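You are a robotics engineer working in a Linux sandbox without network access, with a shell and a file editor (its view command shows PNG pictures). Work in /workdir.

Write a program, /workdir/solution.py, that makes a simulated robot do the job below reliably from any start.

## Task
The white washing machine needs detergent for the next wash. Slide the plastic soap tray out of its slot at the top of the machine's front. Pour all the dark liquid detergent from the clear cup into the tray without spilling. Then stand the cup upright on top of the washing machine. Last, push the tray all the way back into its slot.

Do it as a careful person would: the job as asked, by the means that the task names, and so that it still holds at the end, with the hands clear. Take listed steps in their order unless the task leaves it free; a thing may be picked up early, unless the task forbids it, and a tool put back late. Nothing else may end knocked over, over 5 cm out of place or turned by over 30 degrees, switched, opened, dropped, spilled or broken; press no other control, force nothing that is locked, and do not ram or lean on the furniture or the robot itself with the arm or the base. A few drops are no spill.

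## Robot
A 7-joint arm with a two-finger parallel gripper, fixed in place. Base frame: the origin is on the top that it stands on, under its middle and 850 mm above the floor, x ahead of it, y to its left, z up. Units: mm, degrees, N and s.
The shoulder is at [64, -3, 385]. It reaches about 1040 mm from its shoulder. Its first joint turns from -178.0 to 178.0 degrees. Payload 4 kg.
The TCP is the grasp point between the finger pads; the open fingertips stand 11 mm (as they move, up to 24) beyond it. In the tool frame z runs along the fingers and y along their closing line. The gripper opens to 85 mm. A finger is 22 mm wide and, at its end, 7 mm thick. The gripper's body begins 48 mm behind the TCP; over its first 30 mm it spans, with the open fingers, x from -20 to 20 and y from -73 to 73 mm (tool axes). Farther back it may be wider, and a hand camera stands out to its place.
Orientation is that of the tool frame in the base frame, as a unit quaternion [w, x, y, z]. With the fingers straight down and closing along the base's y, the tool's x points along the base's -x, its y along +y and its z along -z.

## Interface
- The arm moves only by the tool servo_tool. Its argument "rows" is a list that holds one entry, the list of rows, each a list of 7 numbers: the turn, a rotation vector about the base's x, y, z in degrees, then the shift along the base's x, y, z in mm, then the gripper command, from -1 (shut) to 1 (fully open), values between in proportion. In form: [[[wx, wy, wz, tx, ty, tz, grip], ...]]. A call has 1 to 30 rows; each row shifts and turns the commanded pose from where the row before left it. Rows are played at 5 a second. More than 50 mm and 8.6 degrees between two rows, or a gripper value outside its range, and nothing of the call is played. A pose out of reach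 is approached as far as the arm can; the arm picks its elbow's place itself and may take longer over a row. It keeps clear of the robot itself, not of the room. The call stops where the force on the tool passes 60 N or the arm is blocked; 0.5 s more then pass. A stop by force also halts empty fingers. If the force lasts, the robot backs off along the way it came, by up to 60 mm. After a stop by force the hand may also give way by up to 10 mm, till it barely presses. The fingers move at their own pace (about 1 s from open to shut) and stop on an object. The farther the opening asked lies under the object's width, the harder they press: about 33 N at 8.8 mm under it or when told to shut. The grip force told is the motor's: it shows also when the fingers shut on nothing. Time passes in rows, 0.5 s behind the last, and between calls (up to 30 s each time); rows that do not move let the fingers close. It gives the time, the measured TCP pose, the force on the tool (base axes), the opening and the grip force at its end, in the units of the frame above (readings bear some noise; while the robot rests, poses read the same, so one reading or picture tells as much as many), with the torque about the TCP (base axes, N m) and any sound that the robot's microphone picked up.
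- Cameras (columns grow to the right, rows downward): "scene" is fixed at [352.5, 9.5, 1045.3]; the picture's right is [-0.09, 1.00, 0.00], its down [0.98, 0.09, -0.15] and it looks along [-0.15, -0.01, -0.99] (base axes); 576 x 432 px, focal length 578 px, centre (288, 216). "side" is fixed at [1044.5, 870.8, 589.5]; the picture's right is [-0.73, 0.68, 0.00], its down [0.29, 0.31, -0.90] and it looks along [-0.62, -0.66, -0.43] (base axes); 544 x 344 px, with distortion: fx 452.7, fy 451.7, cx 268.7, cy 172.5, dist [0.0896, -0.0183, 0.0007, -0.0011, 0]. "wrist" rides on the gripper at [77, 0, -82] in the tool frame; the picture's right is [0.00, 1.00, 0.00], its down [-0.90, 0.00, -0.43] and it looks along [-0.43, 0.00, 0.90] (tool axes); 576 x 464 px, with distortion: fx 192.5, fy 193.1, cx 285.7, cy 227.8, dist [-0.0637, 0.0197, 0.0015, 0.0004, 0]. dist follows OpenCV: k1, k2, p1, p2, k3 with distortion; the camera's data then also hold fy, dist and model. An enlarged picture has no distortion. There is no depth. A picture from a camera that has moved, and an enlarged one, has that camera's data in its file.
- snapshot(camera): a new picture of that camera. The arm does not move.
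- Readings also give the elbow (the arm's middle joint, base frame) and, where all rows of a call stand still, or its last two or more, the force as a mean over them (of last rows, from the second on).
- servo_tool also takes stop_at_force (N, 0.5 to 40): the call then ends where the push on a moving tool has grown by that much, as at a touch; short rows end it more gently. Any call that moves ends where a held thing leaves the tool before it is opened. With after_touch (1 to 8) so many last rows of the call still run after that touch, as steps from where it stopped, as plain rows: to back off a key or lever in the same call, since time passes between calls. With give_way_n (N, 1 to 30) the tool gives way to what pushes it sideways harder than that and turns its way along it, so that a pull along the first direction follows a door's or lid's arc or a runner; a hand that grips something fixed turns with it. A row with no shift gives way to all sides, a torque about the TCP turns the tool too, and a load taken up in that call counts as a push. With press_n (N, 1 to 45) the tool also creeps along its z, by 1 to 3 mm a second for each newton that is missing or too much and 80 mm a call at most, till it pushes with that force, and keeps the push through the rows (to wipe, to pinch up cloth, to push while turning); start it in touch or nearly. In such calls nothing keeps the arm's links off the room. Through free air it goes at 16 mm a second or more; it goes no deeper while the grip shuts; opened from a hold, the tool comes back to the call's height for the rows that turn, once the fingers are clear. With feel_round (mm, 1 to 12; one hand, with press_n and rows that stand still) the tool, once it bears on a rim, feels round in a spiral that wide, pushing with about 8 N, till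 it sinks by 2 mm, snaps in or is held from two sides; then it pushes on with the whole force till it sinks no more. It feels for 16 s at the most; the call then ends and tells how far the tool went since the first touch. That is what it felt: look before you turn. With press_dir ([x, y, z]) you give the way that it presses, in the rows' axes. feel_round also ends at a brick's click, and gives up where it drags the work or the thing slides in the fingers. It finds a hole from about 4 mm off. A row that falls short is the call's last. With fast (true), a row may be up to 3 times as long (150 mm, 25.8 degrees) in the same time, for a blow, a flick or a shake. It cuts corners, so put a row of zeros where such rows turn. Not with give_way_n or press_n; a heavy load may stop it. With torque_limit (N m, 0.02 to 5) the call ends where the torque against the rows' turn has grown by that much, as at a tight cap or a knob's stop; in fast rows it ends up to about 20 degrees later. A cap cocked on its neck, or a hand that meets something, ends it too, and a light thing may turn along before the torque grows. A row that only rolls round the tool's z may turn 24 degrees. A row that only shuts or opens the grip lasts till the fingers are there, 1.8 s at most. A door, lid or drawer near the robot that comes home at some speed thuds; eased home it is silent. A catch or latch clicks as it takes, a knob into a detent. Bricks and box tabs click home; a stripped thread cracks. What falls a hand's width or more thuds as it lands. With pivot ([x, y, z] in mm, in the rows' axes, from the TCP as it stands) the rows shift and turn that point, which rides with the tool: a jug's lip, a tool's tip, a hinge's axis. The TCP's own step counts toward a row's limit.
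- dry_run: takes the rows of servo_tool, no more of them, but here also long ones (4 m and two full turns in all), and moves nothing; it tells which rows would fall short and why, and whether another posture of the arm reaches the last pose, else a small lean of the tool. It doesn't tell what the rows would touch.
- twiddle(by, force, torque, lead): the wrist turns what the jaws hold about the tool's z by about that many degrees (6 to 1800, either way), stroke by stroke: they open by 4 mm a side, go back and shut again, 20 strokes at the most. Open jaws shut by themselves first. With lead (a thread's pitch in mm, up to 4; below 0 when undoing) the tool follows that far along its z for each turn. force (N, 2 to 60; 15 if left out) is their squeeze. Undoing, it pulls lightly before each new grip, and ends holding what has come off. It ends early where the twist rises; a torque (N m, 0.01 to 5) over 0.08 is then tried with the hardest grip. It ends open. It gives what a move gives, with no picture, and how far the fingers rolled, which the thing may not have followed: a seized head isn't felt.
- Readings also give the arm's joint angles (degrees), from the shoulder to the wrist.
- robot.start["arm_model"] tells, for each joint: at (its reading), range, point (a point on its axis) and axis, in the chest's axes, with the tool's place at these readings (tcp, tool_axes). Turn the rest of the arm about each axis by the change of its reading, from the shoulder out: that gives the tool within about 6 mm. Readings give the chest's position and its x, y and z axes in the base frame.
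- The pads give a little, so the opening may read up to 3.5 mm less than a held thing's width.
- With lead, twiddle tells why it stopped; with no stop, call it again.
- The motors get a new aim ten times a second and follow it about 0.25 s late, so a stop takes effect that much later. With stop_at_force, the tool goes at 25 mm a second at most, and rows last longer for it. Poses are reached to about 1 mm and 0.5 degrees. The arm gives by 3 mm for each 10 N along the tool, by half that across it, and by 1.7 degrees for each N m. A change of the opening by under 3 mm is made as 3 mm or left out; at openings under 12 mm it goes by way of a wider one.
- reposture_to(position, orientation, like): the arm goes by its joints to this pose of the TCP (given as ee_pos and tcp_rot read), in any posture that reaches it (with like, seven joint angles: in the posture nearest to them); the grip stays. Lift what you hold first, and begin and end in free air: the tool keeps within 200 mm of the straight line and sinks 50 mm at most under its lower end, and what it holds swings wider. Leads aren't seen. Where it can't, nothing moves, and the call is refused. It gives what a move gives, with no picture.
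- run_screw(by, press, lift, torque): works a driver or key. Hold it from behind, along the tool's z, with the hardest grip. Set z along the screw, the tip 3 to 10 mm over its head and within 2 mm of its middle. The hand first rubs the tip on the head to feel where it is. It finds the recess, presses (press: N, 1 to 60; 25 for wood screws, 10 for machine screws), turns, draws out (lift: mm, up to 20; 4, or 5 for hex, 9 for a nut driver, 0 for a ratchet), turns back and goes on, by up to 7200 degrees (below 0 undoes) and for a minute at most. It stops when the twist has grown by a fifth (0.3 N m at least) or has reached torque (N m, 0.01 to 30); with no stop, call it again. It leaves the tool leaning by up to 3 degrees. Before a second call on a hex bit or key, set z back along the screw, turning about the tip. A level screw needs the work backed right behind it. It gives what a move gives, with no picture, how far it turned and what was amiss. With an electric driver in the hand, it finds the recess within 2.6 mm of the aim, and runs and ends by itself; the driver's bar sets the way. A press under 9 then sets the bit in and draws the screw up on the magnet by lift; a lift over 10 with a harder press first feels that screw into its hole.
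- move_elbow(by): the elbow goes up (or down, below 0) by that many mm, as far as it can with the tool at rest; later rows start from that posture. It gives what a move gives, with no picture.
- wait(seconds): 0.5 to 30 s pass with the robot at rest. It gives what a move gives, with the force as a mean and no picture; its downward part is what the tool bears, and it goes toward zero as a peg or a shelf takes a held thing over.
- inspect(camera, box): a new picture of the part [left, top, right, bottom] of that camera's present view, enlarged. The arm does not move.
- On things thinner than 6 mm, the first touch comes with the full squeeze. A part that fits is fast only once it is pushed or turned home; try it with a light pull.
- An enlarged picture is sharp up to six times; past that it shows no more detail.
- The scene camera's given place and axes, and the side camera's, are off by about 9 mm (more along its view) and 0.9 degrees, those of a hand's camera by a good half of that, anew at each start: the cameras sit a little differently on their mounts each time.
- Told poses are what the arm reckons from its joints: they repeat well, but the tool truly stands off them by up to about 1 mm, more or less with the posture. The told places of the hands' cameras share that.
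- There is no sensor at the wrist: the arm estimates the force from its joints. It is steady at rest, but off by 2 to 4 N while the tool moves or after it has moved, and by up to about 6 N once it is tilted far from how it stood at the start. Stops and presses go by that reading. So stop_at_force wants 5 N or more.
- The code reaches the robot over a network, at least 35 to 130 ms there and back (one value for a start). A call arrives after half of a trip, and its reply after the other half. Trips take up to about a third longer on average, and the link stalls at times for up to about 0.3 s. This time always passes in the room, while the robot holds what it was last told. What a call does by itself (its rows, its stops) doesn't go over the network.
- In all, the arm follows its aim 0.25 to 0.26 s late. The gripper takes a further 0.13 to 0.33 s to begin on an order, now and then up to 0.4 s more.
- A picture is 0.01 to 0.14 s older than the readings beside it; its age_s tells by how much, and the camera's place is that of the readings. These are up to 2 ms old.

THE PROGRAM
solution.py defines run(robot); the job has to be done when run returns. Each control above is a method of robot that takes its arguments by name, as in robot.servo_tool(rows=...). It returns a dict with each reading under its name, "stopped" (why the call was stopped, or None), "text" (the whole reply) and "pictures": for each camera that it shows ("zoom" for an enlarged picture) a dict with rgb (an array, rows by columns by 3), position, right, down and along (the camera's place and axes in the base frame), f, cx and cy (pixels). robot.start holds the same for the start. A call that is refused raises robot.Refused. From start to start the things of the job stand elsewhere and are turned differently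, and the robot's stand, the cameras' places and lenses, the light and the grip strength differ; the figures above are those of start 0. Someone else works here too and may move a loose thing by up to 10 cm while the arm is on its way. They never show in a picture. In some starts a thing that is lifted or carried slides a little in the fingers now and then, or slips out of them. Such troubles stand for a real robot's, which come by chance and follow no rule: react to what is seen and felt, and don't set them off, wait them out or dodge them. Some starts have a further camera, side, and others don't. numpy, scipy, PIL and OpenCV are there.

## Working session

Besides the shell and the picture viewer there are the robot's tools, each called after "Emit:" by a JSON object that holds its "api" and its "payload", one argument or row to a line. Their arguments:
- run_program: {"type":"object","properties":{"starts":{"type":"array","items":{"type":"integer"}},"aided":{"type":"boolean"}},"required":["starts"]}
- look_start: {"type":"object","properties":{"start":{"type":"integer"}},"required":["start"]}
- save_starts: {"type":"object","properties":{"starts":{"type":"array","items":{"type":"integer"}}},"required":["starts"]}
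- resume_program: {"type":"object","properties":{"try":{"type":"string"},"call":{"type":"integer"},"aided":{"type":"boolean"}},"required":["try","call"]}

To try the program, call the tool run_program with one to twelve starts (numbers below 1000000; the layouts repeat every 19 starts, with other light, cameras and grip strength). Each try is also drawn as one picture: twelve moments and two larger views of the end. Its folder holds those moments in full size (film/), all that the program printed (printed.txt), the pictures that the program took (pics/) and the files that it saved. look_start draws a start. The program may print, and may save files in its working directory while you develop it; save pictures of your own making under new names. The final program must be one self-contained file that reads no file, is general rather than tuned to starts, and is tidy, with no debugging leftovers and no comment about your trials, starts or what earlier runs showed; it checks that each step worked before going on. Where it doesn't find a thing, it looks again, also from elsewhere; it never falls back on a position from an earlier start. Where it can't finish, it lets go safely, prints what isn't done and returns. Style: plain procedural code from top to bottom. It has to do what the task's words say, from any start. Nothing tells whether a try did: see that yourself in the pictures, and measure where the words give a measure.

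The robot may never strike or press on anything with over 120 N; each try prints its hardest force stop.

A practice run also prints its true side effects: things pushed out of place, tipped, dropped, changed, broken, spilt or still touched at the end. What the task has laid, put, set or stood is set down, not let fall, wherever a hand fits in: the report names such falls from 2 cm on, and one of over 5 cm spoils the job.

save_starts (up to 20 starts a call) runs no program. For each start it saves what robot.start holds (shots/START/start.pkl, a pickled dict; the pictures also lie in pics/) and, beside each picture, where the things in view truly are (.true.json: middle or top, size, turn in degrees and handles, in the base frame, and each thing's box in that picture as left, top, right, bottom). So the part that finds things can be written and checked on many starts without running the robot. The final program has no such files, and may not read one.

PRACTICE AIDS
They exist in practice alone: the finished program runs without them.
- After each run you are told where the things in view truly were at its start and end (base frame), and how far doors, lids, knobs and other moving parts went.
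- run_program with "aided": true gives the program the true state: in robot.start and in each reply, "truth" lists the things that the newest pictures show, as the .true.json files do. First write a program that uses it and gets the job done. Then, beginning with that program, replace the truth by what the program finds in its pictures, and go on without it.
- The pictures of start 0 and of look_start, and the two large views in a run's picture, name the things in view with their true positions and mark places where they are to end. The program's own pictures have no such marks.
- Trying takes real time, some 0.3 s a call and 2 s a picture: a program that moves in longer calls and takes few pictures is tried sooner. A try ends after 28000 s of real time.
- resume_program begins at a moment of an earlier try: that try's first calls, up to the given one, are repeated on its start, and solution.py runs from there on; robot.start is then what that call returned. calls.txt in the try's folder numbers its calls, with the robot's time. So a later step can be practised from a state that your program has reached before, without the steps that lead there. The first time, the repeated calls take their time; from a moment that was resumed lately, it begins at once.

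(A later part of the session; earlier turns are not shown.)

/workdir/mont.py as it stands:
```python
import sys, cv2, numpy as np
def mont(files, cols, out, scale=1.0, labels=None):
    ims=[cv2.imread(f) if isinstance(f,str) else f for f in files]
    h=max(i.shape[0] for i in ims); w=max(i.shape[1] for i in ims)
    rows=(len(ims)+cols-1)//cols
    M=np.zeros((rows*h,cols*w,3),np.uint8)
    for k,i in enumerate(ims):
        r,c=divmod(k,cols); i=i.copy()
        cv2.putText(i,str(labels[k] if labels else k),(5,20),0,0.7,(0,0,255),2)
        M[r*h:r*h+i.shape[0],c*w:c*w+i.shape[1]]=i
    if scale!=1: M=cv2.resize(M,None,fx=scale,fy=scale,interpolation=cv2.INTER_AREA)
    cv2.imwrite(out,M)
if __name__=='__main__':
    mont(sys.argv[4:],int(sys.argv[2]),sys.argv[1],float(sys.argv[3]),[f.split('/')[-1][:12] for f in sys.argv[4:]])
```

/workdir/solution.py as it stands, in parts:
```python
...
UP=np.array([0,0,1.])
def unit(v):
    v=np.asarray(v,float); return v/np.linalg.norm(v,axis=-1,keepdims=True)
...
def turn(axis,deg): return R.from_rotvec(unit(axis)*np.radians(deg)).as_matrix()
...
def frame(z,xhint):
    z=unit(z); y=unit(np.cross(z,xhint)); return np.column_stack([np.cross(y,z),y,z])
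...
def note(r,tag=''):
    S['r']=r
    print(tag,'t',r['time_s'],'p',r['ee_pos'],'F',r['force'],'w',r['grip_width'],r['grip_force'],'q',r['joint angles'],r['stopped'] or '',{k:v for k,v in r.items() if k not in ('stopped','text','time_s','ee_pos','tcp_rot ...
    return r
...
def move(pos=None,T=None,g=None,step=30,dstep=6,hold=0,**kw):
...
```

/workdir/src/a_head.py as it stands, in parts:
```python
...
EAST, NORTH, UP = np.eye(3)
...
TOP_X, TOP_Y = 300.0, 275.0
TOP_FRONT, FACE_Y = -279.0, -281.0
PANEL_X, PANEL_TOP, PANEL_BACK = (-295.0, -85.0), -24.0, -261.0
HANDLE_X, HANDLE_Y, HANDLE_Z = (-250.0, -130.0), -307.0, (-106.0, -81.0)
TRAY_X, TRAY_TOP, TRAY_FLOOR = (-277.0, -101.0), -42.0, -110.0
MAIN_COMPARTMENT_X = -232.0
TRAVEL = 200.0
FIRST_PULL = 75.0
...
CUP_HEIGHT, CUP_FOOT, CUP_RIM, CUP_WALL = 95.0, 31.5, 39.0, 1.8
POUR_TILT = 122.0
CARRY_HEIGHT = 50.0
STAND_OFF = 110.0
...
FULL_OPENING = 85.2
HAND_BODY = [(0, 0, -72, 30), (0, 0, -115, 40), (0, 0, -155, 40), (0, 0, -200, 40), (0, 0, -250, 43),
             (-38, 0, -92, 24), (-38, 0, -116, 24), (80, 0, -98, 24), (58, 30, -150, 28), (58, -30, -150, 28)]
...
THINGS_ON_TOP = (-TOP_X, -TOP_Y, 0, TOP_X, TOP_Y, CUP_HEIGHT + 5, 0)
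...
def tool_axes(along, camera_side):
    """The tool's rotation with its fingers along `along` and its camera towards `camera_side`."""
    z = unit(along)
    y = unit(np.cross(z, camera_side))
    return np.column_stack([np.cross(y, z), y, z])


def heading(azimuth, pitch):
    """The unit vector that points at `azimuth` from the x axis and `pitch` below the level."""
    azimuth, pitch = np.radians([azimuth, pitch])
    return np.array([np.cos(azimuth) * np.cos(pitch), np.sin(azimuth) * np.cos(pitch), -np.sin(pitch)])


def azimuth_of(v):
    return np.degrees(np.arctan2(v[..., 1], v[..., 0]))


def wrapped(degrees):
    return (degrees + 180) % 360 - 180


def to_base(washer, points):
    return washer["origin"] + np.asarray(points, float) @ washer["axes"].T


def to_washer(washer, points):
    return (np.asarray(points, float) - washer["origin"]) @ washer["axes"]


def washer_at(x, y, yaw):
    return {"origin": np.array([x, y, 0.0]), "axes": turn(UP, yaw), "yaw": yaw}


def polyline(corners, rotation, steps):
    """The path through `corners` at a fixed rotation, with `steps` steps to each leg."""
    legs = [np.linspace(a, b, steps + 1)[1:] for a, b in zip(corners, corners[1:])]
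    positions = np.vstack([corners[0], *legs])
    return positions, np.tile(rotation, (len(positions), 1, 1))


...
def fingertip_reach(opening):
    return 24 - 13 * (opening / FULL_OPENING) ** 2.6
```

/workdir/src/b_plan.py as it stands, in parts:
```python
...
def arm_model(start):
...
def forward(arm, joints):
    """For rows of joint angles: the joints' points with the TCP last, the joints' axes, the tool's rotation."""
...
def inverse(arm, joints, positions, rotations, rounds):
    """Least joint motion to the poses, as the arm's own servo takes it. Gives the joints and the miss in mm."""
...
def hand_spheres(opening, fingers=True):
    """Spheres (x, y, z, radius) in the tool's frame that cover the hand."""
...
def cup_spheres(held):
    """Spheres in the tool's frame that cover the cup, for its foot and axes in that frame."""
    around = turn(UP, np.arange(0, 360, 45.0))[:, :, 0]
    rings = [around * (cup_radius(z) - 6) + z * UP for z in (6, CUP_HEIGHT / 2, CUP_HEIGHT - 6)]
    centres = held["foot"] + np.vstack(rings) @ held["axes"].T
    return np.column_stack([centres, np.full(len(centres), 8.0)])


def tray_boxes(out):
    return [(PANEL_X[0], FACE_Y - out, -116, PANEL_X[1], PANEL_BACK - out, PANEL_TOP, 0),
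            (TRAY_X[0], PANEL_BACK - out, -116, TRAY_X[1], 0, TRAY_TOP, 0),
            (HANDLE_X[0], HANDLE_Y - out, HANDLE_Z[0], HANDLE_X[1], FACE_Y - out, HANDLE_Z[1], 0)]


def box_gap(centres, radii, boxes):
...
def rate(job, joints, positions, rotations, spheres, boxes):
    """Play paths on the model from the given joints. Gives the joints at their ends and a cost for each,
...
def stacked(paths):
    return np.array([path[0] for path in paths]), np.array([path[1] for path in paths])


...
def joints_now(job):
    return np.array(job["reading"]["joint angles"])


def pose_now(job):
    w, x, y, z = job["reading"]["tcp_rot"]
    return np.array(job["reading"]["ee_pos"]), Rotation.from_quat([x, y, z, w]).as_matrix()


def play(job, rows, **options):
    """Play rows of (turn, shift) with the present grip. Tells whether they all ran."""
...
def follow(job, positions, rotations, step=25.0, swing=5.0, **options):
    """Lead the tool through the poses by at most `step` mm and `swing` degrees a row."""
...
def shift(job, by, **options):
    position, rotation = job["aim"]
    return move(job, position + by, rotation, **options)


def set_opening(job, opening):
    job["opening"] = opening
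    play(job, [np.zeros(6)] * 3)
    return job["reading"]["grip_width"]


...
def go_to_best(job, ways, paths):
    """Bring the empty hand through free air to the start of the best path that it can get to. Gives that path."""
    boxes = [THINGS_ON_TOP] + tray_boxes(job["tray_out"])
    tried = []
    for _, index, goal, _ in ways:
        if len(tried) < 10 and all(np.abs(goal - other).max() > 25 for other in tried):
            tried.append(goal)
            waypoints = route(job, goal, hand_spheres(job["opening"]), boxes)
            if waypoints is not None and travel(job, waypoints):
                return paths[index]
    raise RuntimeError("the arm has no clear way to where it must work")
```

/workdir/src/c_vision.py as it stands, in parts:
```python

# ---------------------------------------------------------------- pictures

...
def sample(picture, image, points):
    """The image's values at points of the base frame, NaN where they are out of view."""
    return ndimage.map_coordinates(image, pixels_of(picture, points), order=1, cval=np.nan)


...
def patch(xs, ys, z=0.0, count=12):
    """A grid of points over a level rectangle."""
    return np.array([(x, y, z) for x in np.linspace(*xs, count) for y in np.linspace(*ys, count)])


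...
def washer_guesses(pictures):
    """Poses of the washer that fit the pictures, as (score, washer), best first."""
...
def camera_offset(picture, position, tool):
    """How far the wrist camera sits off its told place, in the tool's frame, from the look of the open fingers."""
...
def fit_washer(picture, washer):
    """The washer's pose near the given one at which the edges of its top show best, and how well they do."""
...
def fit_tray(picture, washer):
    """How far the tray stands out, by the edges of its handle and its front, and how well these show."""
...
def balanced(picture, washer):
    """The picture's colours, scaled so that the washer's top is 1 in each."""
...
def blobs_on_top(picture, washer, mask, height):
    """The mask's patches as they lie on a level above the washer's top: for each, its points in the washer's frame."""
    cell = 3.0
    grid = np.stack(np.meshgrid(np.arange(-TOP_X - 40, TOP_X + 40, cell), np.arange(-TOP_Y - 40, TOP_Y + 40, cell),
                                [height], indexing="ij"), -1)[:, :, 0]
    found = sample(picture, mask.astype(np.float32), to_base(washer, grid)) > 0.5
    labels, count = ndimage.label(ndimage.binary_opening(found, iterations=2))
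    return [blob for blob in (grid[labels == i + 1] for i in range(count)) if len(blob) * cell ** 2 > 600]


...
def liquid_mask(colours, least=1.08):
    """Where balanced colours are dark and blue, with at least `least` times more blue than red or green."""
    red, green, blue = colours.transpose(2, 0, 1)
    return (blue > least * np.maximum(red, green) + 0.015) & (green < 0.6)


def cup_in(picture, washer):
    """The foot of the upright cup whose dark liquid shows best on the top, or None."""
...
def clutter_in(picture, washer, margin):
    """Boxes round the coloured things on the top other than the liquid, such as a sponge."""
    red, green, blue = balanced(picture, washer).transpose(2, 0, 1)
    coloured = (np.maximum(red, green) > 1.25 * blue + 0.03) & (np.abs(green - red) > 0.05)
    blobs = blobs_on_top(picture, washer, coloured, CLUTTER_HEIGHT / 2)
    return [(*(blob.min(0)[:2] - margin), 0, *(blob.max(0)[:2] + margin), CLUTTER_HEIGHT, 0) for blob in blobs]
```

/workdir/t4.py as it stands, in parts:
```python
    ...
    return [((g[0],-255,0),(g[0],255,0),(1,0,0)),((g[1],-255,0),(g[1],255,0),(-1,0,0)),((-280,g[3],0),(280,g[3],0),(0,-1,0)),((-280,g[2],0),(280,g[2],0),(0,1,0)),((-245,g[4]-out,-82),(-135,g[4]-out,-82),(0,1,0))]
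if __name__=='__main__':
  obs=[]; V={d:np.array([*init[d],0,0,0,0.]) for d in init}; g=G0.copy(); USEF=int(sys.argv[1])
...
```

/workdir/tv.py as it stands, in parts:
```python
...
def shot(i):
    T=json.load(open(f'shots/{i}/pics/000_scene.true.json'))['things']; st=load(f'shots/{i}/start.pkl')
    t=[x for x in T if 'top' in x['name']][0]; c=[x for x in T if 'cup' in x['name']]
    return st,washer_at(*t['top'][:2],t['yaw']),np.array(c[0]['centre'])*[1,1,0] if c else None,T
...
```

```bash
cd /workdir && python3 - <<'E'
s=open('src/c_vision.py').read()
s=s.replace("    return [blob for blob in (grid[labels == i + 1] for i in range(count)) if len(blob) * cell ** 2 > 600]",
"""    blobs = [grid[labels == i + 1] for i in range(count)]
    return [blob for blob in blobs if len(blob) * cell ** 2 > 600 and (abs(blob.mean(0)[:2]) < (TOP_X, TOP_Y + 10)).all()]""")
open('src/c_vision.py','w').write(s)
E
cp src/d_job.py src/old_d_job.txt; cat > src/d_job.py <<'E'


# ---------------------------------------------------------------- looking

def corrected(job, camera, picture):
    """The picture with its camera in its true place, as far as that is known."""
    offset = job["camera_offset"] if camera == "wrist" else np.zeros(3)
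    return {**picture, "position": picture["position"] + pose_now(job)[1] @ offset}


def look(job, camera="wrist"):
    """A new picture, taken at rest. What it shows lying on the top is noted as clutter."""
    play(job, [np.zeros(6)])
    picture = corrected(job, camera, job["robot"].snapshot(camera=camera)["pictures"][camera])
    if "washer" in job:
        seen = clutter_in(picture, job["washer"], 8 if camera == "wrist" else 25)
        job["sightings"][camera] = seen or job["sightings"].get(camera, [])
    return picture


def obstacles(job):
    return tray_boxes(job["tray_out"]) + sum(job["sightings"].values(), [])


def leaning_tool(job, inward, sideways):
    """Fingers down and the camera away from the washer, leant towards its front and along it."""
    return job["washer"]["axes"] @ turn(EAST, inward) @ turn(NORTH, sideways) @ tool_axes(-UP, -NORTH)


def look_down_on(job, x, y):
    """A wrist picture from above a place in the washer's frame."""
    paths, costs = [], []
    for sideways, inward in product((0, -12, 12), (0, 20)):
        tool = leaning_tool(job, inward, sideways)
        paths.append(polyline([to_base(job["washer"], (x, y, -40)) - 215 * tool[:, 2]], tool, 1))
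        costs.append(abs(sideways) / 12 + inward / 5)
    go_to_best(job, postures(job, paths, costs, hand_spheres(FULL_OPENING), [THINGS_ON_TOP]), paths)
    set_opening(job, FULL_OPENING)
    return look(job)


def look_at_tray(job, out):
    return look_down_on(job, np.mean(HANDLE_X), -175 - 0.7 * out)


def locate_washer(job):
    """Find the washer roughly in all cameras, then exactly with the wrist camera above its tray."""
    start = job["robot"].start["pictures"]
    job["camera_offset"] = camera_offset(start["wrist"], *pose_now(job))[0]
    pictures = [corrected(job, camera, picture) for camera, picture in start.items()]
    roll = -85 if joints_now(job)[6] > 0 else 85
    for looks_left in (2, 1, 0):
        (score, washer), *others = washer_guesses(pictures)
        rivals = [other_score for other_score, other in others
                  if np.linalg.norm(to_washer(washer, to_base(other, (-200, -200, 0))) - (-200, -200, 0)) > 80]
        if not looks_left or score > max(0.8, rivals[0] + 0.12):
            break
        position, tool = job["aim"]
        move(job, position, tool @ turn(UP, roll), swing=8)
        pictures += [look(job), look(job, "scene")]
    if score < 0.6:
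        raise RuntimeError("the washer is not to be seen")
    job["washer"] = washer
    for x, y in ((-190, -175), (-140, -150), (-230, -200)):
        washer, quality = fit_washer(look_down_on(job, x, y), job["washer"])
        if quality > 0.45:
            job["washer"] = washer
            return
    raise RuntimeError("the tray's handle is not to be seen")


def measure_tray(job, expected):
    """See how far the tray stands out, looking first where it is expected. Gives the picture."""
    job["tray_out"] = max(job["tray_out"], expected)
    for out in (expected, 100, TRAVEL, 0):
        picture = look_at_tray(job, out)
        found, quality = fit_tray(picture, job["washer"])
        if quality > 0.42:
            job["tray_out"] = float(np.clip(found, 0, TRAVEL))
            return picture
    raise RuntimeError("the tray is not to be seen")


def find_cup(job):
    """The cup's foot, by the fixed cameras or else by the wrist camera from several places."""
    for camera in job["robot"].start["pictures"]:
        cup = cup_in(look(job, camera), job["washer"])
        if cup is not None:
            return cup
    for x, y in ((-190, -175), (-160, 60), (120, -150), (120, 60)):
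        try:
            pictures = look_down_on(job, x, y), look(job, "scene")
        except RuntimeError:
            continue
        for picture in pictures:
            cup = cup_in(picture, job["washer"])
            if cup is not None:
                return cup
    raise RuntimeError("no cup with detergent is to be seen")


# ---------------------------------------------------------------- the tray

def handle_grip(slant, pitch, camera_side):
    """A pinch on the handle's top and lower edge, with the upper fingertip at the tray's front.
    Gives the TCP and the tool's rotation in the washer's frame, and the closing line's lean from the vertical."""
    along = heading(90 - slant, pitch)
    closing = unit(np.cross(EAST, along))
    tool = tool_axes(along, camera_side * np.cross(closing, along))
    upper_y = FACE_Y - 1 - 7 * closing[1]
    y = upper_y - fingertip_reach(30) * along[1] - 15 * closing[1] - 11 * abs(tool[1, 0])
    z = np.mean(HANDLE_Z) + closing[1] / closing[2] * ((upper_y + HANDLE_Y) / 2 - y)
    return np.array([np.mean(HANDLE_X) - 0.6 * slant, y, z]), tool, np.degrees(np.arcsin(closing[1]))


def pull_handle(job, tries):
    """Pinch the handle and draw the tray off its catch, if the arm reaches, far enough to get in behind its front.
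    A level pinch holds best, and counts for more with each try. Gives how far the tray should now stand out."""
    washer, out = job["washer"], job["tray_out"]
    paths, costs = [], []
    for slant, pitch, camera_side in product(range(-55, 56, 10), range(3, 32, 7), (-1, 1)):
        grip, tool, lean = handle_grip(slant, pitch, camera_side)
        for end in (FIRST_PULL, 25) if out < 10 else (FIRST_PULL,):
            corners = [grip - out * NORTH - 45 * tool[:, 2], grip - out * NORTH,
                       grip - end * NORTH, grip - end * NORTH - 35 * tool[:, 2]]
            paths.append(polyline(to_base(washer, corners), washer["axes"] @ tool, 3))
            costs.append((1 + tries) * lean / 8 + (2.5 if end < FIRST_PULL else 0) if lean < 34 else np.inf)
    set_opening(job, 45)
    corners, tools = go_to_best(job, postures(job, paths, costs, hand_spheres(45, False), [THINGS_ON_TOP]), paths)
    ready, grip, pulled, away = corners[::3]
    tool = tools[0]
    move(job, ready, tool)
    move(job, grip, tool, step=5, stop_at_force=12)
    if 18 < set_opening(job, 0) < 40:
        PULLTEST(job, tool)
        move(job, pulled, tool, step=5)
        out += np.linalg.norm(pulled - grip)
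    set_opening(job, 45)
    shift(job, away - pulled, step=10)
    return out


def draw_tray_out(job):
    """Reach into the main compartment with shut fingers and slide the tray to the end of its runners."""
    washer, out = job["washer"], job["tray_out"]
    paths, costs = [], []
    for inward, sideways in product((15, 25), (0, -15, 15, -30, 30)):
        tool = leaning_tool(job, inward, sideways)
        tip = np.array([MAIN_COMPARTMENT_X, PANEL_BACK - out + 24 + 0.6 * inward, TRAY_TOP - 14])
        inside = to_base(washer, tip) - fingertip_reach(0) * tool[:, 2]
        drawn = inside - (TRAVEL - out + 10) * washer["axes"][:, 1]
        paths.append(polyline([inside - 90 * tool[:, 2], inside, drawn, drawn - 90 * tool[:, 2]], tool, 4))
        costs.append(abs(sideways) / 40 + inward / 40)
    set_opening(job, 0)
    corners, tools = go_to_best(job, postures(job, paths, costs, hand_spheres(0, False), [THINGS_ON_TOP]), paths)
    ready, inside, drawn, _ = corners[::4]
    tool, outward = tools[0], -washer["axes"][:, 1]
    move(job, ready, tool)
    if move(job, inside, tool, step=5, stop_at_force=10):
        if move(job, drawn - 35 * outward, tool, step=5, stop_at_force=25):
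            move(job, drawn + 12 * outward, tool, step=2.5, stop_at_force=10)
        shift(job, -12 * outward, step=5)
    shift(job, -90 * tool[:, 2])


def push_tray_home(job):
    """Push on the tray's front with shut fingers until it is home."""
    washer, out = job["washer"], job["tray_out"]
    inward_way = washer["axes"][:, 1]
    paths, costs = [], []
    for inward, sideways in product((28, 38, 50), (0, -15, 15, -30, 30, -45, 45)):
        tool = leaning_tool(job, inward, sideways)
        home = to_base(washer, (np.mean(PANEL_X), FACE_Y, -50)) - tool @ [-11, 0, fingertip_reach(0)]
        before = home - (out + 25) * inward_way
        paths.append(polyline([before + 70 * UP, before, home, home - 40 * inward_way + 70 * UP], tool, 5))
        costs.append(abs(sideways) / 40 + abs(inward - 38) / 30)
    set_opening(job, 0)
    corners, tools = go_to_best(job, postures(job, paths, costs, hand_spheres(0, False), [THINGS_ON_TOP]), paths)
    ready, before, home, _ = corners[::5]
    tool = tools[0]
    move(job, ready, tool)
    if move(job, before, tool, step=5, stop_at_force=10):
        move(job, home - 15 * inward_way, tool, step=5, stop_at_force=30)
        move(job, home + 30 * inward_way, tool, step=2, stop_at_force=25 + 7 * job["pushes"])
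        job["pushes"] += 1
    back = pose_now(job)[0] - 40 * inward_way
    follow(job, [back, back + 70 * UP], [tool, tool], step=15)


def open_tray(job):
    for tries in range(7):
        if job["tray_out"] < FIRST_PULL - 15:
            measure_tray(job, pull_handle(job, tries))
        else:
            draw_tray_out(job)
            measure_tray(job, TRAVEL)
        if job["tray_out"] > TRAVEL - 15:
            return
    raise RuntimeError("the tray does not come out")


def shut_tray(job):
    for _ in range(3):
        push_tray_home(job)
        measure_tray(job, 0)
        if job["tray_out"] < 3.5:
            return
    raise RuntimeError("the tray does not go home")


# ---------------------------------------------------------------- the cup
# A held cup is told by its foot and its axes in the tool's frame.

def upright_tool(held, azimuth):
    """The tool's rotation that holds the cup upright, with the fingers pointing to `azimuth`."""
    level = held["axes"].T
    return turn(UP, azimuth - azimuth_of(level[:, 2])) @ level


def foot_now(job, held):
    position, tool = pose_now(job)
    return position + tool @ held["foot"]


def holds_cup(job):
    return job["opening"] == 0 and 58 < job["reading"]["grip_width"] < 82


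def carry_path(job, start, start_azimuth, end, end_azimuth, held):
    """Round the arm's foot from one TCP position to another, with the cup upright and clear above the top."""
    foot = job["arm"]["foot"] * [1, 1, 0]
    bearings = azimuth_of(np.array([start, end]) - foot)
    sweep = wrapped(bearings[1] - bearings[0])
    swing = sweep + wrapped(end_azimuth - bearings[1]) - wrapped(start_azimuth - bearings[0])
    share = np.linspace(0, 1, 21)
    radii = np.interp(share, [0, 1], [np.linalg.norm((p - foot)[:2]) for p in (start, end)])
    tools = turn(UP, swing * share) @ upright_tool(held, start_azimuth)
    high = foot + radii[:, None] * turn(UP, bearings[0] + sweep * share)[:, :, 0]
    high[:, 2] = CARRY_HEIGHT - (tools[0] @ held["foot"])[2]
    rise, sink = np.linspace(start, high[0], 3)[1:-1], np.linspace(high[-1], end, 4)[1:]
    return np.vstack([rise, high, sink]), np.concatenate([tools[:1], tools, tools[[-1] * 3]])


def pour_path(job, held, azimuth, side, swing, floor):
    """Tip the cup to `side` of the fingers' way with its lip over the main compartment and nothing under `floor`.
    The whole turns by `swing` about the vertical meanwhile. Gives the path and the lip's height as it pours."""
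    tilts = np.linspace(0, POUR_TILT, 17)
    upright, way = upright_tool(held, azimuth), heading(azimuth + side, 0)
    spins = turn(UP, swing * tilts / POUR_TILT)
    tools = spins @ turn(np.cross(UP, way), tilts) @ upright
    lips = tools @ (held["foot"] + upright.T @ (CUP_HEIGHT * UP + CUP_RIM * way))
    spheres = np.vstack([hand_spheres(72)[len(HAND_BODY):], cup_spheres(held)])
    lowest = (tools[:, 2] @ spheres[:, :3].T - spheres[:, 3]).min(1)
    target = to_base(job["washer"], (MAIN_COMPARTMENT_X, (PANEL_BACK - job["tray_out"] - TOP_Y) / 2, 0))
    positions = target - lips - 8 * (spins @ way)
    positions[:, 2] = floor - lowest
    return (positions, tools), (positions + lips)[(tilts > 60) & (tilts < 105), 2].mean()


def plan_pour(job, joints, held):
    """The cheapest way from a posture with the cup in hand to the tray: (cost, carrying path, pouring path)."""
    points, _, tools = forward(job["arm"], joints[None])
    start, start_azimuth = points[0, 7], azimuth_of(tools[0, :, 2])
    spheres = np.vstack([hand_spheres(72), cup_spheres(held)])
    tray = to_base(job["washer"], (MAIN_COMPARTMENT_X, -370, 0))
    azimuths = azimuth_of(tray - job["arm"]["foot"]) + np.arange(-125, 126, 25)
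    above = tray + (CARRY_HEIGHT - (upright_tool(held, 0) @ held["foot"])[2]) * UP
    carries = [carry_path(job, start, start_azimuth, above, azimuth, held) for azimuth in azimuths]
    arrived, carry_costs = rate(job, np.tile(joints, (len(carries), 1)), *stacked(carries), spheres, obstacles(job))
    options = []
    for i, side, swing, floor in product(np.flatnonzero(np.isfinite(carry_costs)), (-80, -55, -30, 0, 30, 55, 80),
                                         (-40, 0, 40), (-22, -2, 18)):
        (positions, tools), lip = pour_path(job, held, azimuths[i], side, swing, floor)
        lead = np.linspace(above, [*positions[0, :2], above[2]], 3)[1:]
        lead = np.vstack([lead, np.linspace(lead[-1], positions[0], 3)[1:-1]])
        path = np.vstack([lead, positions]), np.concatenate([tools[[0] * len(lead)], tools])
        options.append((i, path, carry_costs[i] + lip / 15 + abs(swing) / 80 + (side / 80) ** 2))
    if not options:
        return np.inf, None, None
    which, paths, costs = zip(*options)
    costs = rate(job, arrived[list(which)], *stacked(paths), spheres, obstacles(job))[1] + costs
    best = costs.argmin()
    return costs[best], carries[which[best]], paths[best]


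def grasp_pose(cup, azimuth, pitch):
    """The TCP and the tool's rotation for a grasp round the cup's waist that keeps its rim off the palm."""
    tool = tool_axes(heading(azimuth, pitch), UP)
    return cup + np.interp(pitch, [20, 30, 42], [58, 66, 72]) * UP - 5 * tool[:, 2], tool


def held_as_grasped(cup, position, tool):
    return {"foot": tool.T @ (cup - position), "axes": tool.T}


def go_before_cup(job, cup):
    """Choose a grasp from which the cup can also be poured, and go before the cup. Gives its azimuth and pitch."""
    bearing = azimuth_of(cup - job["arm"]["foot"])
    grasps = [(bearing + off, pitch) for off in range(-120, 121, 15) for pitch in (20, 30, 42)]
    paths, costs = [], []
    for azimuth, pitch in grasps:
        position, tool = grasp_pose(cup, azimuth, pitch)
        near = position - STAND_OFF * tool[:, 2]
        paths.append(polyline([near * [1, 1, 0] + 185 * UP, near, position, position + CARRY_HEIGHT * UP], tool, 3))
        costs.append(pitch / 12 + abs(azimuth - bearing) / 200)
    ways, tried = [], []
    for cost, index, first, last in postures(job, paths, costs, hand_spheres(FULL_OPENING), obstacles(job)):
        if len(ways) < 4 and len(tried) < 30 and all(np.abs(first - other).max() > 25 for other in tried):
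            tried.append(first)
            cost += plan_pour(job, last, held_as_grasped(cup, *grasp_pose(cup, *grasps[index])))[0]
            if np.isfinite(cost):
                ways.append((cost, index, first, last))
    set_opening(job, FULL_OPENING)
    return go_to_best(job, sorted(ways, key=lambda way: way[0]), grasps)


def back_off(job):
    """Open the hand and take it back and up, clear of the cup."""
    set_opening(job, FULL_OPENING)
    position, tool = pose_now(job)
    back = position - min(70, max(0, 130 - position[2]) / max(-tool[2, 2], 0.1)) * tool[:, 2]
    follow(job, [back, [*back[:2], max(back[2], 185)]], [tool, tool], step=12)


def take_cup(job):
    """Find the cup, close in on it while watching it, grip it and lift it. Gives the held cup."""
    cup = None
    for _ in range(8):
        planned = cup = find_cup(job) if cup is None else cup
        azimuth, pitch = go_before_cup(job, cup)
        for short, leeway in ((STAND_OFF, 40), (55, 20), (0, 9), (None, 7)):
            before, cup = cup, cup_in(look(job), job["washer"])
            if cup is None or np.linalg.norm(cup - before) > leeway or np.linalg.norm(cup - planned) > 45:
                break
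            if leeway < 10:
                cup = (cup + before) / 2
            if short is None:
                set_opening(job, 0)
                held = held_as_grasped(cup, *pose_now(job))
                if holds_cup(job) and shift(job, 25 * UP, step=5) and holds_cup(job):
                    return held
                cup = None
                break
            position, tool = grasp_pose(cup, azimuth, pitch)
            if not move(job, position - short * tool[:, 2], tool, **(
                    {"step": 20} if short == STAND_OFF else {"step": 5, "stop_at_force": 8})):
                break
        back_off(job)
    raise RuntimeError("the cup could not be taken")


def lead_cup(job, positions, rotations, **options):
    """Follow a path with the cup. Tells whether the cup is still in the hand."""
    if not follow(job, positions, rotations, **options) and holds_cup(job):
        raise RuntimeError("the cup met something on its way")
    return holds_cup(job)


def detergent_in_hand(job, held):
    """Whether the wrist camera sees dark liquid on the floor of the upright cup in the hand."""
    picture = look(job)
    liquid = liquid_mask(balanced(picture, job["washer"]), 1.4)
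    return np.nanmean(sample(picture, liquid * 1.0, foot_now(job, held) + patch((-20, 20), (-20, 20), 15))) > 0.2


def pour(job, held):
    """Carry the cup to the tray, tip it slowly, let it drain and right it. Tells whether it is still in the hand."""
    cost, carry, (positions, tools) = plan_pour(job, joints_now(job), held)
    if not np.isfinite(cost):
        raise RuntimeError("the arm can't bring the cup over the tray")
    if not lead_cup(job, *carry, step=20):
        return False
    for _ in range(3):
        if not (lead_cup(job, positions[:10], tools[:10], step=15, swing=4)
                and lead_cup(job, positions[10:], tools[10:], step=10, swing=1.3)):
            return False
        job["reading"] = job["robot"].wait(seconds=10)
        DEBUG(job, "pour")
        if not lead_cup(job, positions[::-1], tools[::-1], step=15, swing=4):
            return False
        if not detergent_in_hand(job, held):
            return True
    raise RuntimeError("the detergent does not leave the cup")


def plan_set_down(job, held):
    """The carrying path to a free place near the middle of the top."""
    start, tool = pose_now(job)
    carries, landings, costs = [], [], []
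    for x, y in product(range(-210, 211, 60), range(-180, 181, 60)):
        place = to_base(job["washer"], (x, y, 0))
        room = box_gap(np.array([[[x, y, 20]]]), np.array([CUP_RIM]), sum(job["sightings"].values(), []))[0]
        for off in (0, -30, 30, -60, 60, -90, 90) if room > 25 else ():
            azimuth = azimuth_of(place - job["arm"]["foot"]) + off
            end_tool = upright_tool(held, azimuth)
            end = place - end_tool @ held["foot"]
            back = end - 70 * end_tool[:, 2]
            carries.append(carry_path(job, start, azimuth_of(tool[:, 2]), end + 40 * UP, azimuth, held))
            landings.append(polyline([end + 30 * UP, end, back, [*back[:2], 185]], end_tool, 3))
            costs.append(np.hypot(x, y) / 150 + abs(off) / 200 + max(0, 130 - room) / 40)
    joints, carry_costs = rate(job, np.tile(joints_now(job), (len(carries), 1)), *stacked(carries),
                               np.vstack([hand_spheres(72), cup_spheres(held)]), obstacles(job))
    costs = rate(job, joints, *stacked(landings), hand_spheres(FULL_OPENING), obstacles(job))[1] + carry_costs + costs
    if not np.isfinite(costs.min()):
        raise RuntimeError("the arm reaches no free place for the cup")
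    return carries[costs.argmin()]


def stand_cup(job, held):
    """Carry the cup to a free place, lower it until the top bears it, and let go."""
    look(job, "scene")
    for _ in range(4):
        if not lead_cup(job, *plan_set_down(job, held), step=20):
            break
        look(job)
        foot = to_washer(job["washer"], foot_now(job, held))
        if box_gap(np.array([[[*foot[:2], 20]]]), np.array([CUP_RIM]), obstacles(job))[0] < 5:
            continue
        for _ in range(3):
            touched = not shift(job, (-28 - foot_now(job, held)[2]) * UP, step=1.5, stop_at_force=6)
            if foot_now(job, held)[2] < 6:
                break
        if touched and foot_now(job, held)[2] < 6:
            back_off(job)
            return
        shift(job, (CARRY_HEIGHT - foot_now(job, held)[2]) * UP, step=10)
    raise RuntimeError("the cup could not be stood on the washer")


def empty_cup(job):
    """Take the cup and pour it, anew if it slips from the hand. Gives the held cup."""
    for _ in range(4):
        job["held"] = take_cup(job)
        if pour(job, job["held"]):
            return
        back_off(job)
    raise RuntimeError("the cup slips from the hand")


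def run(robot):
    job = {"robot": robot, "reading": robot.start, "arm": arm_model(robot.start), "opening": FULL_OPENING,
           "tray_out": 0.0, "sightings": {}, "pushes": 0}
    job["aim"] = pose_now(job)
    locate_washer(job)
    open_tray(job)
    empty_cup(job)
    stand_cup(job, job["held"])
    DEBUG(job, "stood")
    shut_tray(job)
E
cat > src/z_debug.py <<'E'


import pickle as _pk, time as _time, sys as _sys, traceback as _tb
_N = [0]; _JOB = {}; _LOG = open("log.txt", "w")
def LOG(*a): print(*a, file=_LOG, flush=True)
def DEBUG(job, tag): job["robot"].snapshot(camera="wrist")
def _callers():
    f = _sys._getframe(2); names = []
    while f and len(names) < 6:
        if f.f_code.co_name not in ("play", "follow", "move", "shift", "call", "travel", "look", "lead_cup", "go_to_best", "look_down_on", "look_at_tray", "wrapper"): names.append(f.f_code.co_name)
        if "job" in f.f_locals: _JOB["job"] = f.f_locals["job"]
        f = f.f_back
    return names
class _Log:
    def __init__(s, robot): s.r = robot; s.start = robot.start; s.Refused = robot.Refused; s.t = _time.process_time(); s.n = 0
    def __getattr__(s, name):
        def call(**kw):
            cpu = _time.process_time() - s.t; s.n += 1; names = _callers()
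            try: r = getattr(s.r, name)(**kw)
            except s.Refused as e:
                LOG("REFUSED", name, e); s.t = _time.process_time(); raise
            if name == "snapshot":
                _N[0] += 1; job = _JOB["job"]
                _pk.dump(dict(pic=r["pictures"][kw["camera"]], truth=r.get("truth"), r={k: v for k, v in job["reading"].items() if k not in ("pictures", "truth")},
                              job={k: v for k, v in job.items() if k not in ("robot", "reading")}), open(f"k{_N[0]:03d}_{names[0]}_{kw['camera']}.pkl", "wb"))
                LOG(f"#{s.n} picture k{_N[0]:03d}", kw["camera"])
            elif "ee_pos" in r:
                extra = {k: v for k, v in r.items() if k not in ('stopped','text','time_s','ee_pos','tcp_rot','force','ft_torque','grip_width','grip_force','joint angles','elbow',"joints allow a turn about the tool's z of",'chest position','chest axes','truth','pictures','mean force') and not k.startswith("stopped in")}
                dev = " dev %.0f" % np.abs(np.array(kw["like"]) - r["joint angles"]).max() if "like" in kw else ""
                job = _JOB["job"]; p = to_washer(job["washer"], r["ee_pos"]) if "washer" in job else np.array(r["ee_pos"])
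                LOG(f"#{s.n} {r['time_s']:.1f} {names[1]}/{names[0]} {name[:5]} p{p.round(1).tolist()} F{[round(x) for x in r['force']]} w{r['grip_width']}/{r['grip_force']} q{[round(x) for x in r['joint angles']]}{dev}", (r["stopped"] or "")[:70], extra or "", f"cpu {cpu:.1f}" if cpu > 1 else "")
            s.t = _time.process_time()
            return r
        return call
def _watch(name, show):
    f = globals()[name]
    def wrapper(*a, **k):
        r = f(*a, **k); LOG("   >", name, show(r, *a)); return r
    globals()[name] = wrapper
_watch("camera_offset", lambda r, *a: (r[0].round(1).tolist(), round(float(r[1]), 2)))
_watch("washer_guesses", lambda r, *a: [(round(float(s), 2), w["origin"][:2].round().tolist(), int(w["yaw"])) for s, w in r[:3]])
_watch("fit_washer", lambda r, *a: (r[0]["origin"][:2].round(1).tolist(), round(float(r[0]["yaw"]), 2), round(float(r[1]), 2)))
_watch("fit_tray", lambda r, *a: (float(r[0]), round(float(r[1]), 2)))
_watch("cup_in", lambda r, p, w: None if r is None else (r[:2].round(1).tolist(), to_washer(w, r)[:2].round(1).tolist()))
_watch("detergent_in_hand", lambda r, *a: r)
_watch("route", lambda r, *a: None if r is None else len(r))
_run = run
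def run(robot):
    try: _run(_Log(robot))
    except Exception:
        LOG(_tb.format_exc()); print(_tb.format_exc()[-400:])
def PULLTEST(job, tool):
    n = job["washer"]["axes"][:, 1]; f0 = np.array(job["reading"]["force"]); p0 = pose_now(job)[0]; out = []
    if job["tray_out"] > 3: return
    for i in range(14):
        shift(job, -2.5 * n, step=2.5); out.append(round(float((job["reading"]["force"] - f0) @ n)))
        if (p0 - pose_now(job)[0]) @ n > 9: break
    LOG("CATCH", out, "grip", job["reading"]["grip_force"], "lean", np.degrees(np.arccos(abs(tool[2, 1]))).round())
E
cat > build.sh <<'E'
cat src/{a_head,b_plan,c_vision,d_job,z_debug}.py > solution.py
E
cat > fake.py <<'E'
# kinematic stand-in for the robot, for checking the planner without the simulator
exec(open('tv.py').read()); exec(open('src/d_job.py').read())
class Fake:
    class Refused(Exception): pass
    def __init__(s,start): s.start=start; s.arm=arm_model(start); s.q=np.array(start['joint angles']); s.g=85.2; s.Q=[]
    def read(s):
        P,_,T=forward(s.arm,s.q[None]); x,y,z,w=Rotation.from_matrix(T[0]).as_quat()
        return {'ee_pos':P[0,7],'tcp_rot':[w,x,y,z],'joint angles':s.q,'stopped':None,'grip_width':s.g,'force':[0,0,0]}
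    def servo_tool(s,rows,**kw):
        P,_,T=forward(s.arm,s.q[None]); p,T=P[0,7],T[0]
        for r in rows[0]:
            p=p+r[3:6]; T=Rotation.from_rotvec(np.radians(r[:3])).as_matrix()@T
            s.q=inverse(s.arm,s.q[None],p[None],T[None],3)[0][0]; s.Q.append(s.q)
            s.g=max((r[6]+1)*42.6, 28 if p[2]<-70 else 0)
        return s.read()
    def reposture_to(s,position,orientation,like): s.q=np.array(like); s.n+=1; return s.read()
    def wait(s,seconds): return s.read()
    n=0
def DEBUG(*a): pass
PULLTEST=look=DEBUG
OUT=[]
def say(*a): OUT.append(' '.join(map(str,a)))
_post=postures
def postures(job,paths,costs,*a):
    w=_post(job,paths,costs,*a); f=sys._getframe(1).f_code.co_name
    if f!='look_down_on' or not w: say(f[:6],'%.1f(%.1f);'%(w[0][0],costs[w[0][1]]) if w else None)
    return w
_route=route
def route(*a):
    t=time.time(); r=_route(*a)
    if r is None or len(r)>6 or time.time()-t>2: say('[route',None if r is None else len(r),'%.0fs]'%(time.time()-t))
    return r
def trial(i,cup=None,robot=None,part='all'):
    st,W,c,T=shot(i); OUT.clear()
    if robot is not None:
        W=washer_at(*(-turn(UP,robot[2])@[*robot[:2],0])[:2],robot[2])
    rb=Fake(st); job={"robot": rb, "reading": st, "arm": arm_model(st), "opening": FULL_OPENING,"tray_out": 0.0, "sightings": {}, "pushes":0}
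    job['aim']=pose_now(job); job['washer']=W
    if robot is None: job['sightings']['scene']=clutter_in(st['pictures']['scene'],W,25)
    if cup is not None: c=to_base(job['washer'],[*cup,0])
    say(i,'robot',to_washer(job['washer'],[0,0,0])[:2].round(),W['yaw'],'cup',to_washer(job['washer'],c)[:2].round())
    t0=time.time()
    try:
        if part!='cup':
            look_at_tray(job,0); job['tray_out']=pull_handle(job,0); look_at_tray(job,job['tray_out'])
            if job['tray_out']<60: job['tray_out']=pull_handle(job,1); look_at_tray(job,75)
            draw_tray_out(job)
        job['tray_out']=200; look_at_tray(job,200)
        if part!='tray':
            az,pitch=go_before_cup(job,c); p,T=grasp_pose(c,az,pitch); say('grasp',round(az-azimuth_of(c-job['arm']['foot'])),pitch)
            move(job,p-STAND_OFF*T[:,2],T); move(job,p,T); held=held_as_grasped(c,p,T); shift(job,25*UP)
            cost,carry,tip=plan_pour(job,joints_now(job),held); say('pour %.1f'%cost)
            follow(job,*carry); follow(job,*tip); follow(job,tip[0][::-1],tip[1][::-1])
            follow(job,*plan_set_down(job,held)); say('at',to_washer(W,foot_now(job,held))[:2].round()); shift(job,-40*UP); back_off(job)
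        if part!='cup': push_tray_home(job); look_at_tray(job,0)
    except (RuntimeError,TypeError) as e: say('FAIL',e)
    say('n',rb.n,'%.0fs'%(time.time()-t0))
    return ' '.join(OUT)
if __name__=='__main__':
    from multiprocessing import Pool
    with Pool(2) as P:
        for l in P.imap(trial,map(int,sys.argv[1:])): print(l,flush=True)
E
export OMP_NUM_THREADS=1; python3 fake.py 11 30 49 68 0 19 38 57 $(seq 1 10) $(seq 12 18)
```

```text
11 robot [ 180. -105.] -135.0 cup [-149.   -9.] pull_h 5.8(2.1); [route None 2s] [route None 2s] [route None 2s] pull_h 7.8(4.3); [route None 2s] [route None 2s] [route None 2s] [route None 2s] FAIL the arm has no clear way to where it must work n 8 15s
30 robot [ 180. -105.] -135.0 cup [-149.   -9.] pull_h 5.8(2.1); [route None 2s] [route None 2s] [route None 2s] pull_h 7.8(4.3); [route None 2s] [route None 2s] [route None 2s] [route None 2s] FAIL the arm has no clear way to where it must work n 9 15s
49 robot [ 180. -105.] -135.0 cup [-149.   -9.] pull_h 5.8(2.1); [route None 2s] [route None 2s] [route None 2s] pull_h 7.8(4.3); [route None 2s] [route None 2s] [route None 2s] [route None 2s] FAIL the arm has no clear way to where it must work n 9 15s
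68 robot [ 180. -105.] -135.0 cup [-149.   -9.] pull_h 5.8(2.1); [route None 2s] [route None 2s] [route None 2s] pull_h 7.8(1.3); [route None 2s] [route None 2s] [route None 2s] [route None 2s] FAIL the arm has no clear way to where it must work n 9 14s
0 robot [ 180. -105.] 180.0 cup [-260.  161.] pull_h 3.0(1.8); draw_t 2.4(0.6); go_bef 2.6(1.9); grasp -45 20 pour 0.5 at [-30.   0.] push_t 2.0(0.4); n 23 3s
19 robot [ 180. -105.] 180.0 cup [-260.  161.] pull_h 3.0(1.8); draw_t 2.4(0.6); go_bef 2.6(1.9); grasp -45 20 pour 0.5 at [-30.   0.] push_t 2.0(0.4); n 24 3s
38 robot [ 180. -105.] 180.0 cup [-260.  161.] pull_h 3.0(1.8); draw_t 2.4(0.6); go_bef 2.6(1.9); grasp -45 20 pour 0.5 at [-30.   0.] push_t 2.0(0.4); n 24 3s
57 robot [ 180. -105.] 180.0 cup [-260.  161.] pull_h 3.0(1.8); draw_t 2.4(0.6); go_bef 2.6(1.9); grasp -45 20 pour 0.5 at [-30.   0.] push_t 2.0(0.4); n 24 3s
1 robot [-670. -105.] 45.0 cup [  -8. -147.] pull_h 2.6(0.5); draw_t 2.3(0.6); go_bef 2.5(1.8); grasp 30 20 pour 0.5 at [-90. 120.] push_t 1.9(0.4); n 23 3s
2 robot [-720. -156.] 45.0 cup [  11. -170.] pull_h 2.3(0.5); draw_t 2.3(0.6); go_bef 2.5(1.8); grasp 15 20 pour 0.2 at [  30. -180.] push_t 1.7(0.4); n 28 3s
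3 robot [-720.  -55.] 45.0 cup [-217. -111.] pull_h 3.6(1.8); draw_t 2.3(0.6); go_bef 2.7(2.0); grasp 60 20 pour 1.0 at [-90.   0.] push_t 3.8(0.8); n 29 3s
4 robot [-670.  -55.] 45.0 cup [-49.  17.] pull_h 3.1(1.8); draw_t 2.3(0.6); go_bef 2.5(1.9); grasp 45 20 pour 0.2 at [-90.  60.] push_t 3.1(0.8); n 27 3s
5 robot [-720.  -55.] 0.0 cup [-197. -223.] pull_h 4.8(2.9); draw_t 2.5(0.6); go_bef 2.7(1.9); grasp 45 20 pour 1.0 at [-30.   0.] push_t 4.8(1.1); n 27 3s
6 robot [-720. -105.] 45.0 cup [-153.  158.] pull_h 2.8(1.8); draw_t 2.3(0.6); go_bef 2.5(1.9); grasp 45 20 pour 0.2 at [30.  0.] push_t 2.9(0.8); n 26 3s
7 robot [-720. -155.] 0.0 cup [-128.  -67.] pull_h 2.7(0.5); draw_t 2.3(0.6); go_bef 2.6(1.9); grasp 45 20 pour 0.4 at [-30.   0.] push_t 2.2(0.4); n 26 3s
8 robot [-670. -155.] 45.0 cup [-209.  -50.] pull_h 2.2(0.5); draw_t 2.3(0.6); go_bef 2.7(2.0); grasp 45 20 pour -0.0 at [-30. 180.] push_t 1.6(0.0); n 26 3s
9 robot [-720. -156.] 45.0 cup [ 156. -113.] pull_h 2.3(0.5); draw_t 2.3(0.6); go_bef 2.2(1.7); grasp 0 20 pour 0.1 at [-30.   0.] push_t 1.7(0.4); n 28 4s
10 robot [-670.  -55.] 45.0 cup [217. -97.] pull_h 3.1(1.8); draw_t 2.3(0.6); go_bef 2.1(1.7); grasp 0 20 pour 0.1 at [-30.   0.] push_t 3.1(0.8); n 27 3s
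12 robot [-720. -105.] 45.0 cup [-222.  132.] pull_h 2.8(1.8); draw_t 2.3(0.6); go_bef 2.6(1.9); grasp 45 20 pour 0.2 at [30.  0.] push_t 2.9(0.8); n 26 3s
13 robot [-670. -105.] 45.0 cup [-64. -95.] pull_h 2.6(0.5); draw_t 2.3(0.6); go_bef 2.5(1.9); grasp 45 20 pour 0.1 at [  90. -180.] push_t 1.9(0.4); n 26 3s
14 robot [-721. -155.] 45.0 cup [ -19. -213.] pull_h 2.3(0.5); draw_t 2.3(0.6); go_bef 2.5(1.8); grasp 30 20 pour 0.4 at [-90.  60.] push_t 1.8(0.4); n 26 3s
15 robot [-670. -155.] 45.0 cup [ 52. -56.] pull_h 2.2(0.5); draw_t 2.3(0.6); go_bef 2.9(2.0); grasp 60 20 pour 3.7 at [-150.    0.] push_t 1.5(0.0); n 25 3s
16 robot [-720.  -55.] 45.0 cup [ 89. -69.] pull_h 3.6(1.8); draw_t 2.3(0.6); go_bef 2.2(1.7); grasp 30 20 pour 0.9 at [-30. -60.] push_t 3.7(0.8); n 27 3s
17 robot [-670. -155.] 45.0 cup [-47.  -3.] pull_h 2.2(0.5); draw_t 2.3(0.6); go_bef 2.5(1.9); grasp 30 20 pour 0.7 at [-150.    0.] push_t 1.5(0.0); n 23 3s
18 robot [-720. -105.] 0.0 cup [ 175. -138.] pull_h 3.2(1.8); draw_t 2.3(0.6); go_bef 2.1(1.7); grasp 0 20 pour 0.3 at [-30.   0.] push_t 3.2(0.8); n 29 3s
```

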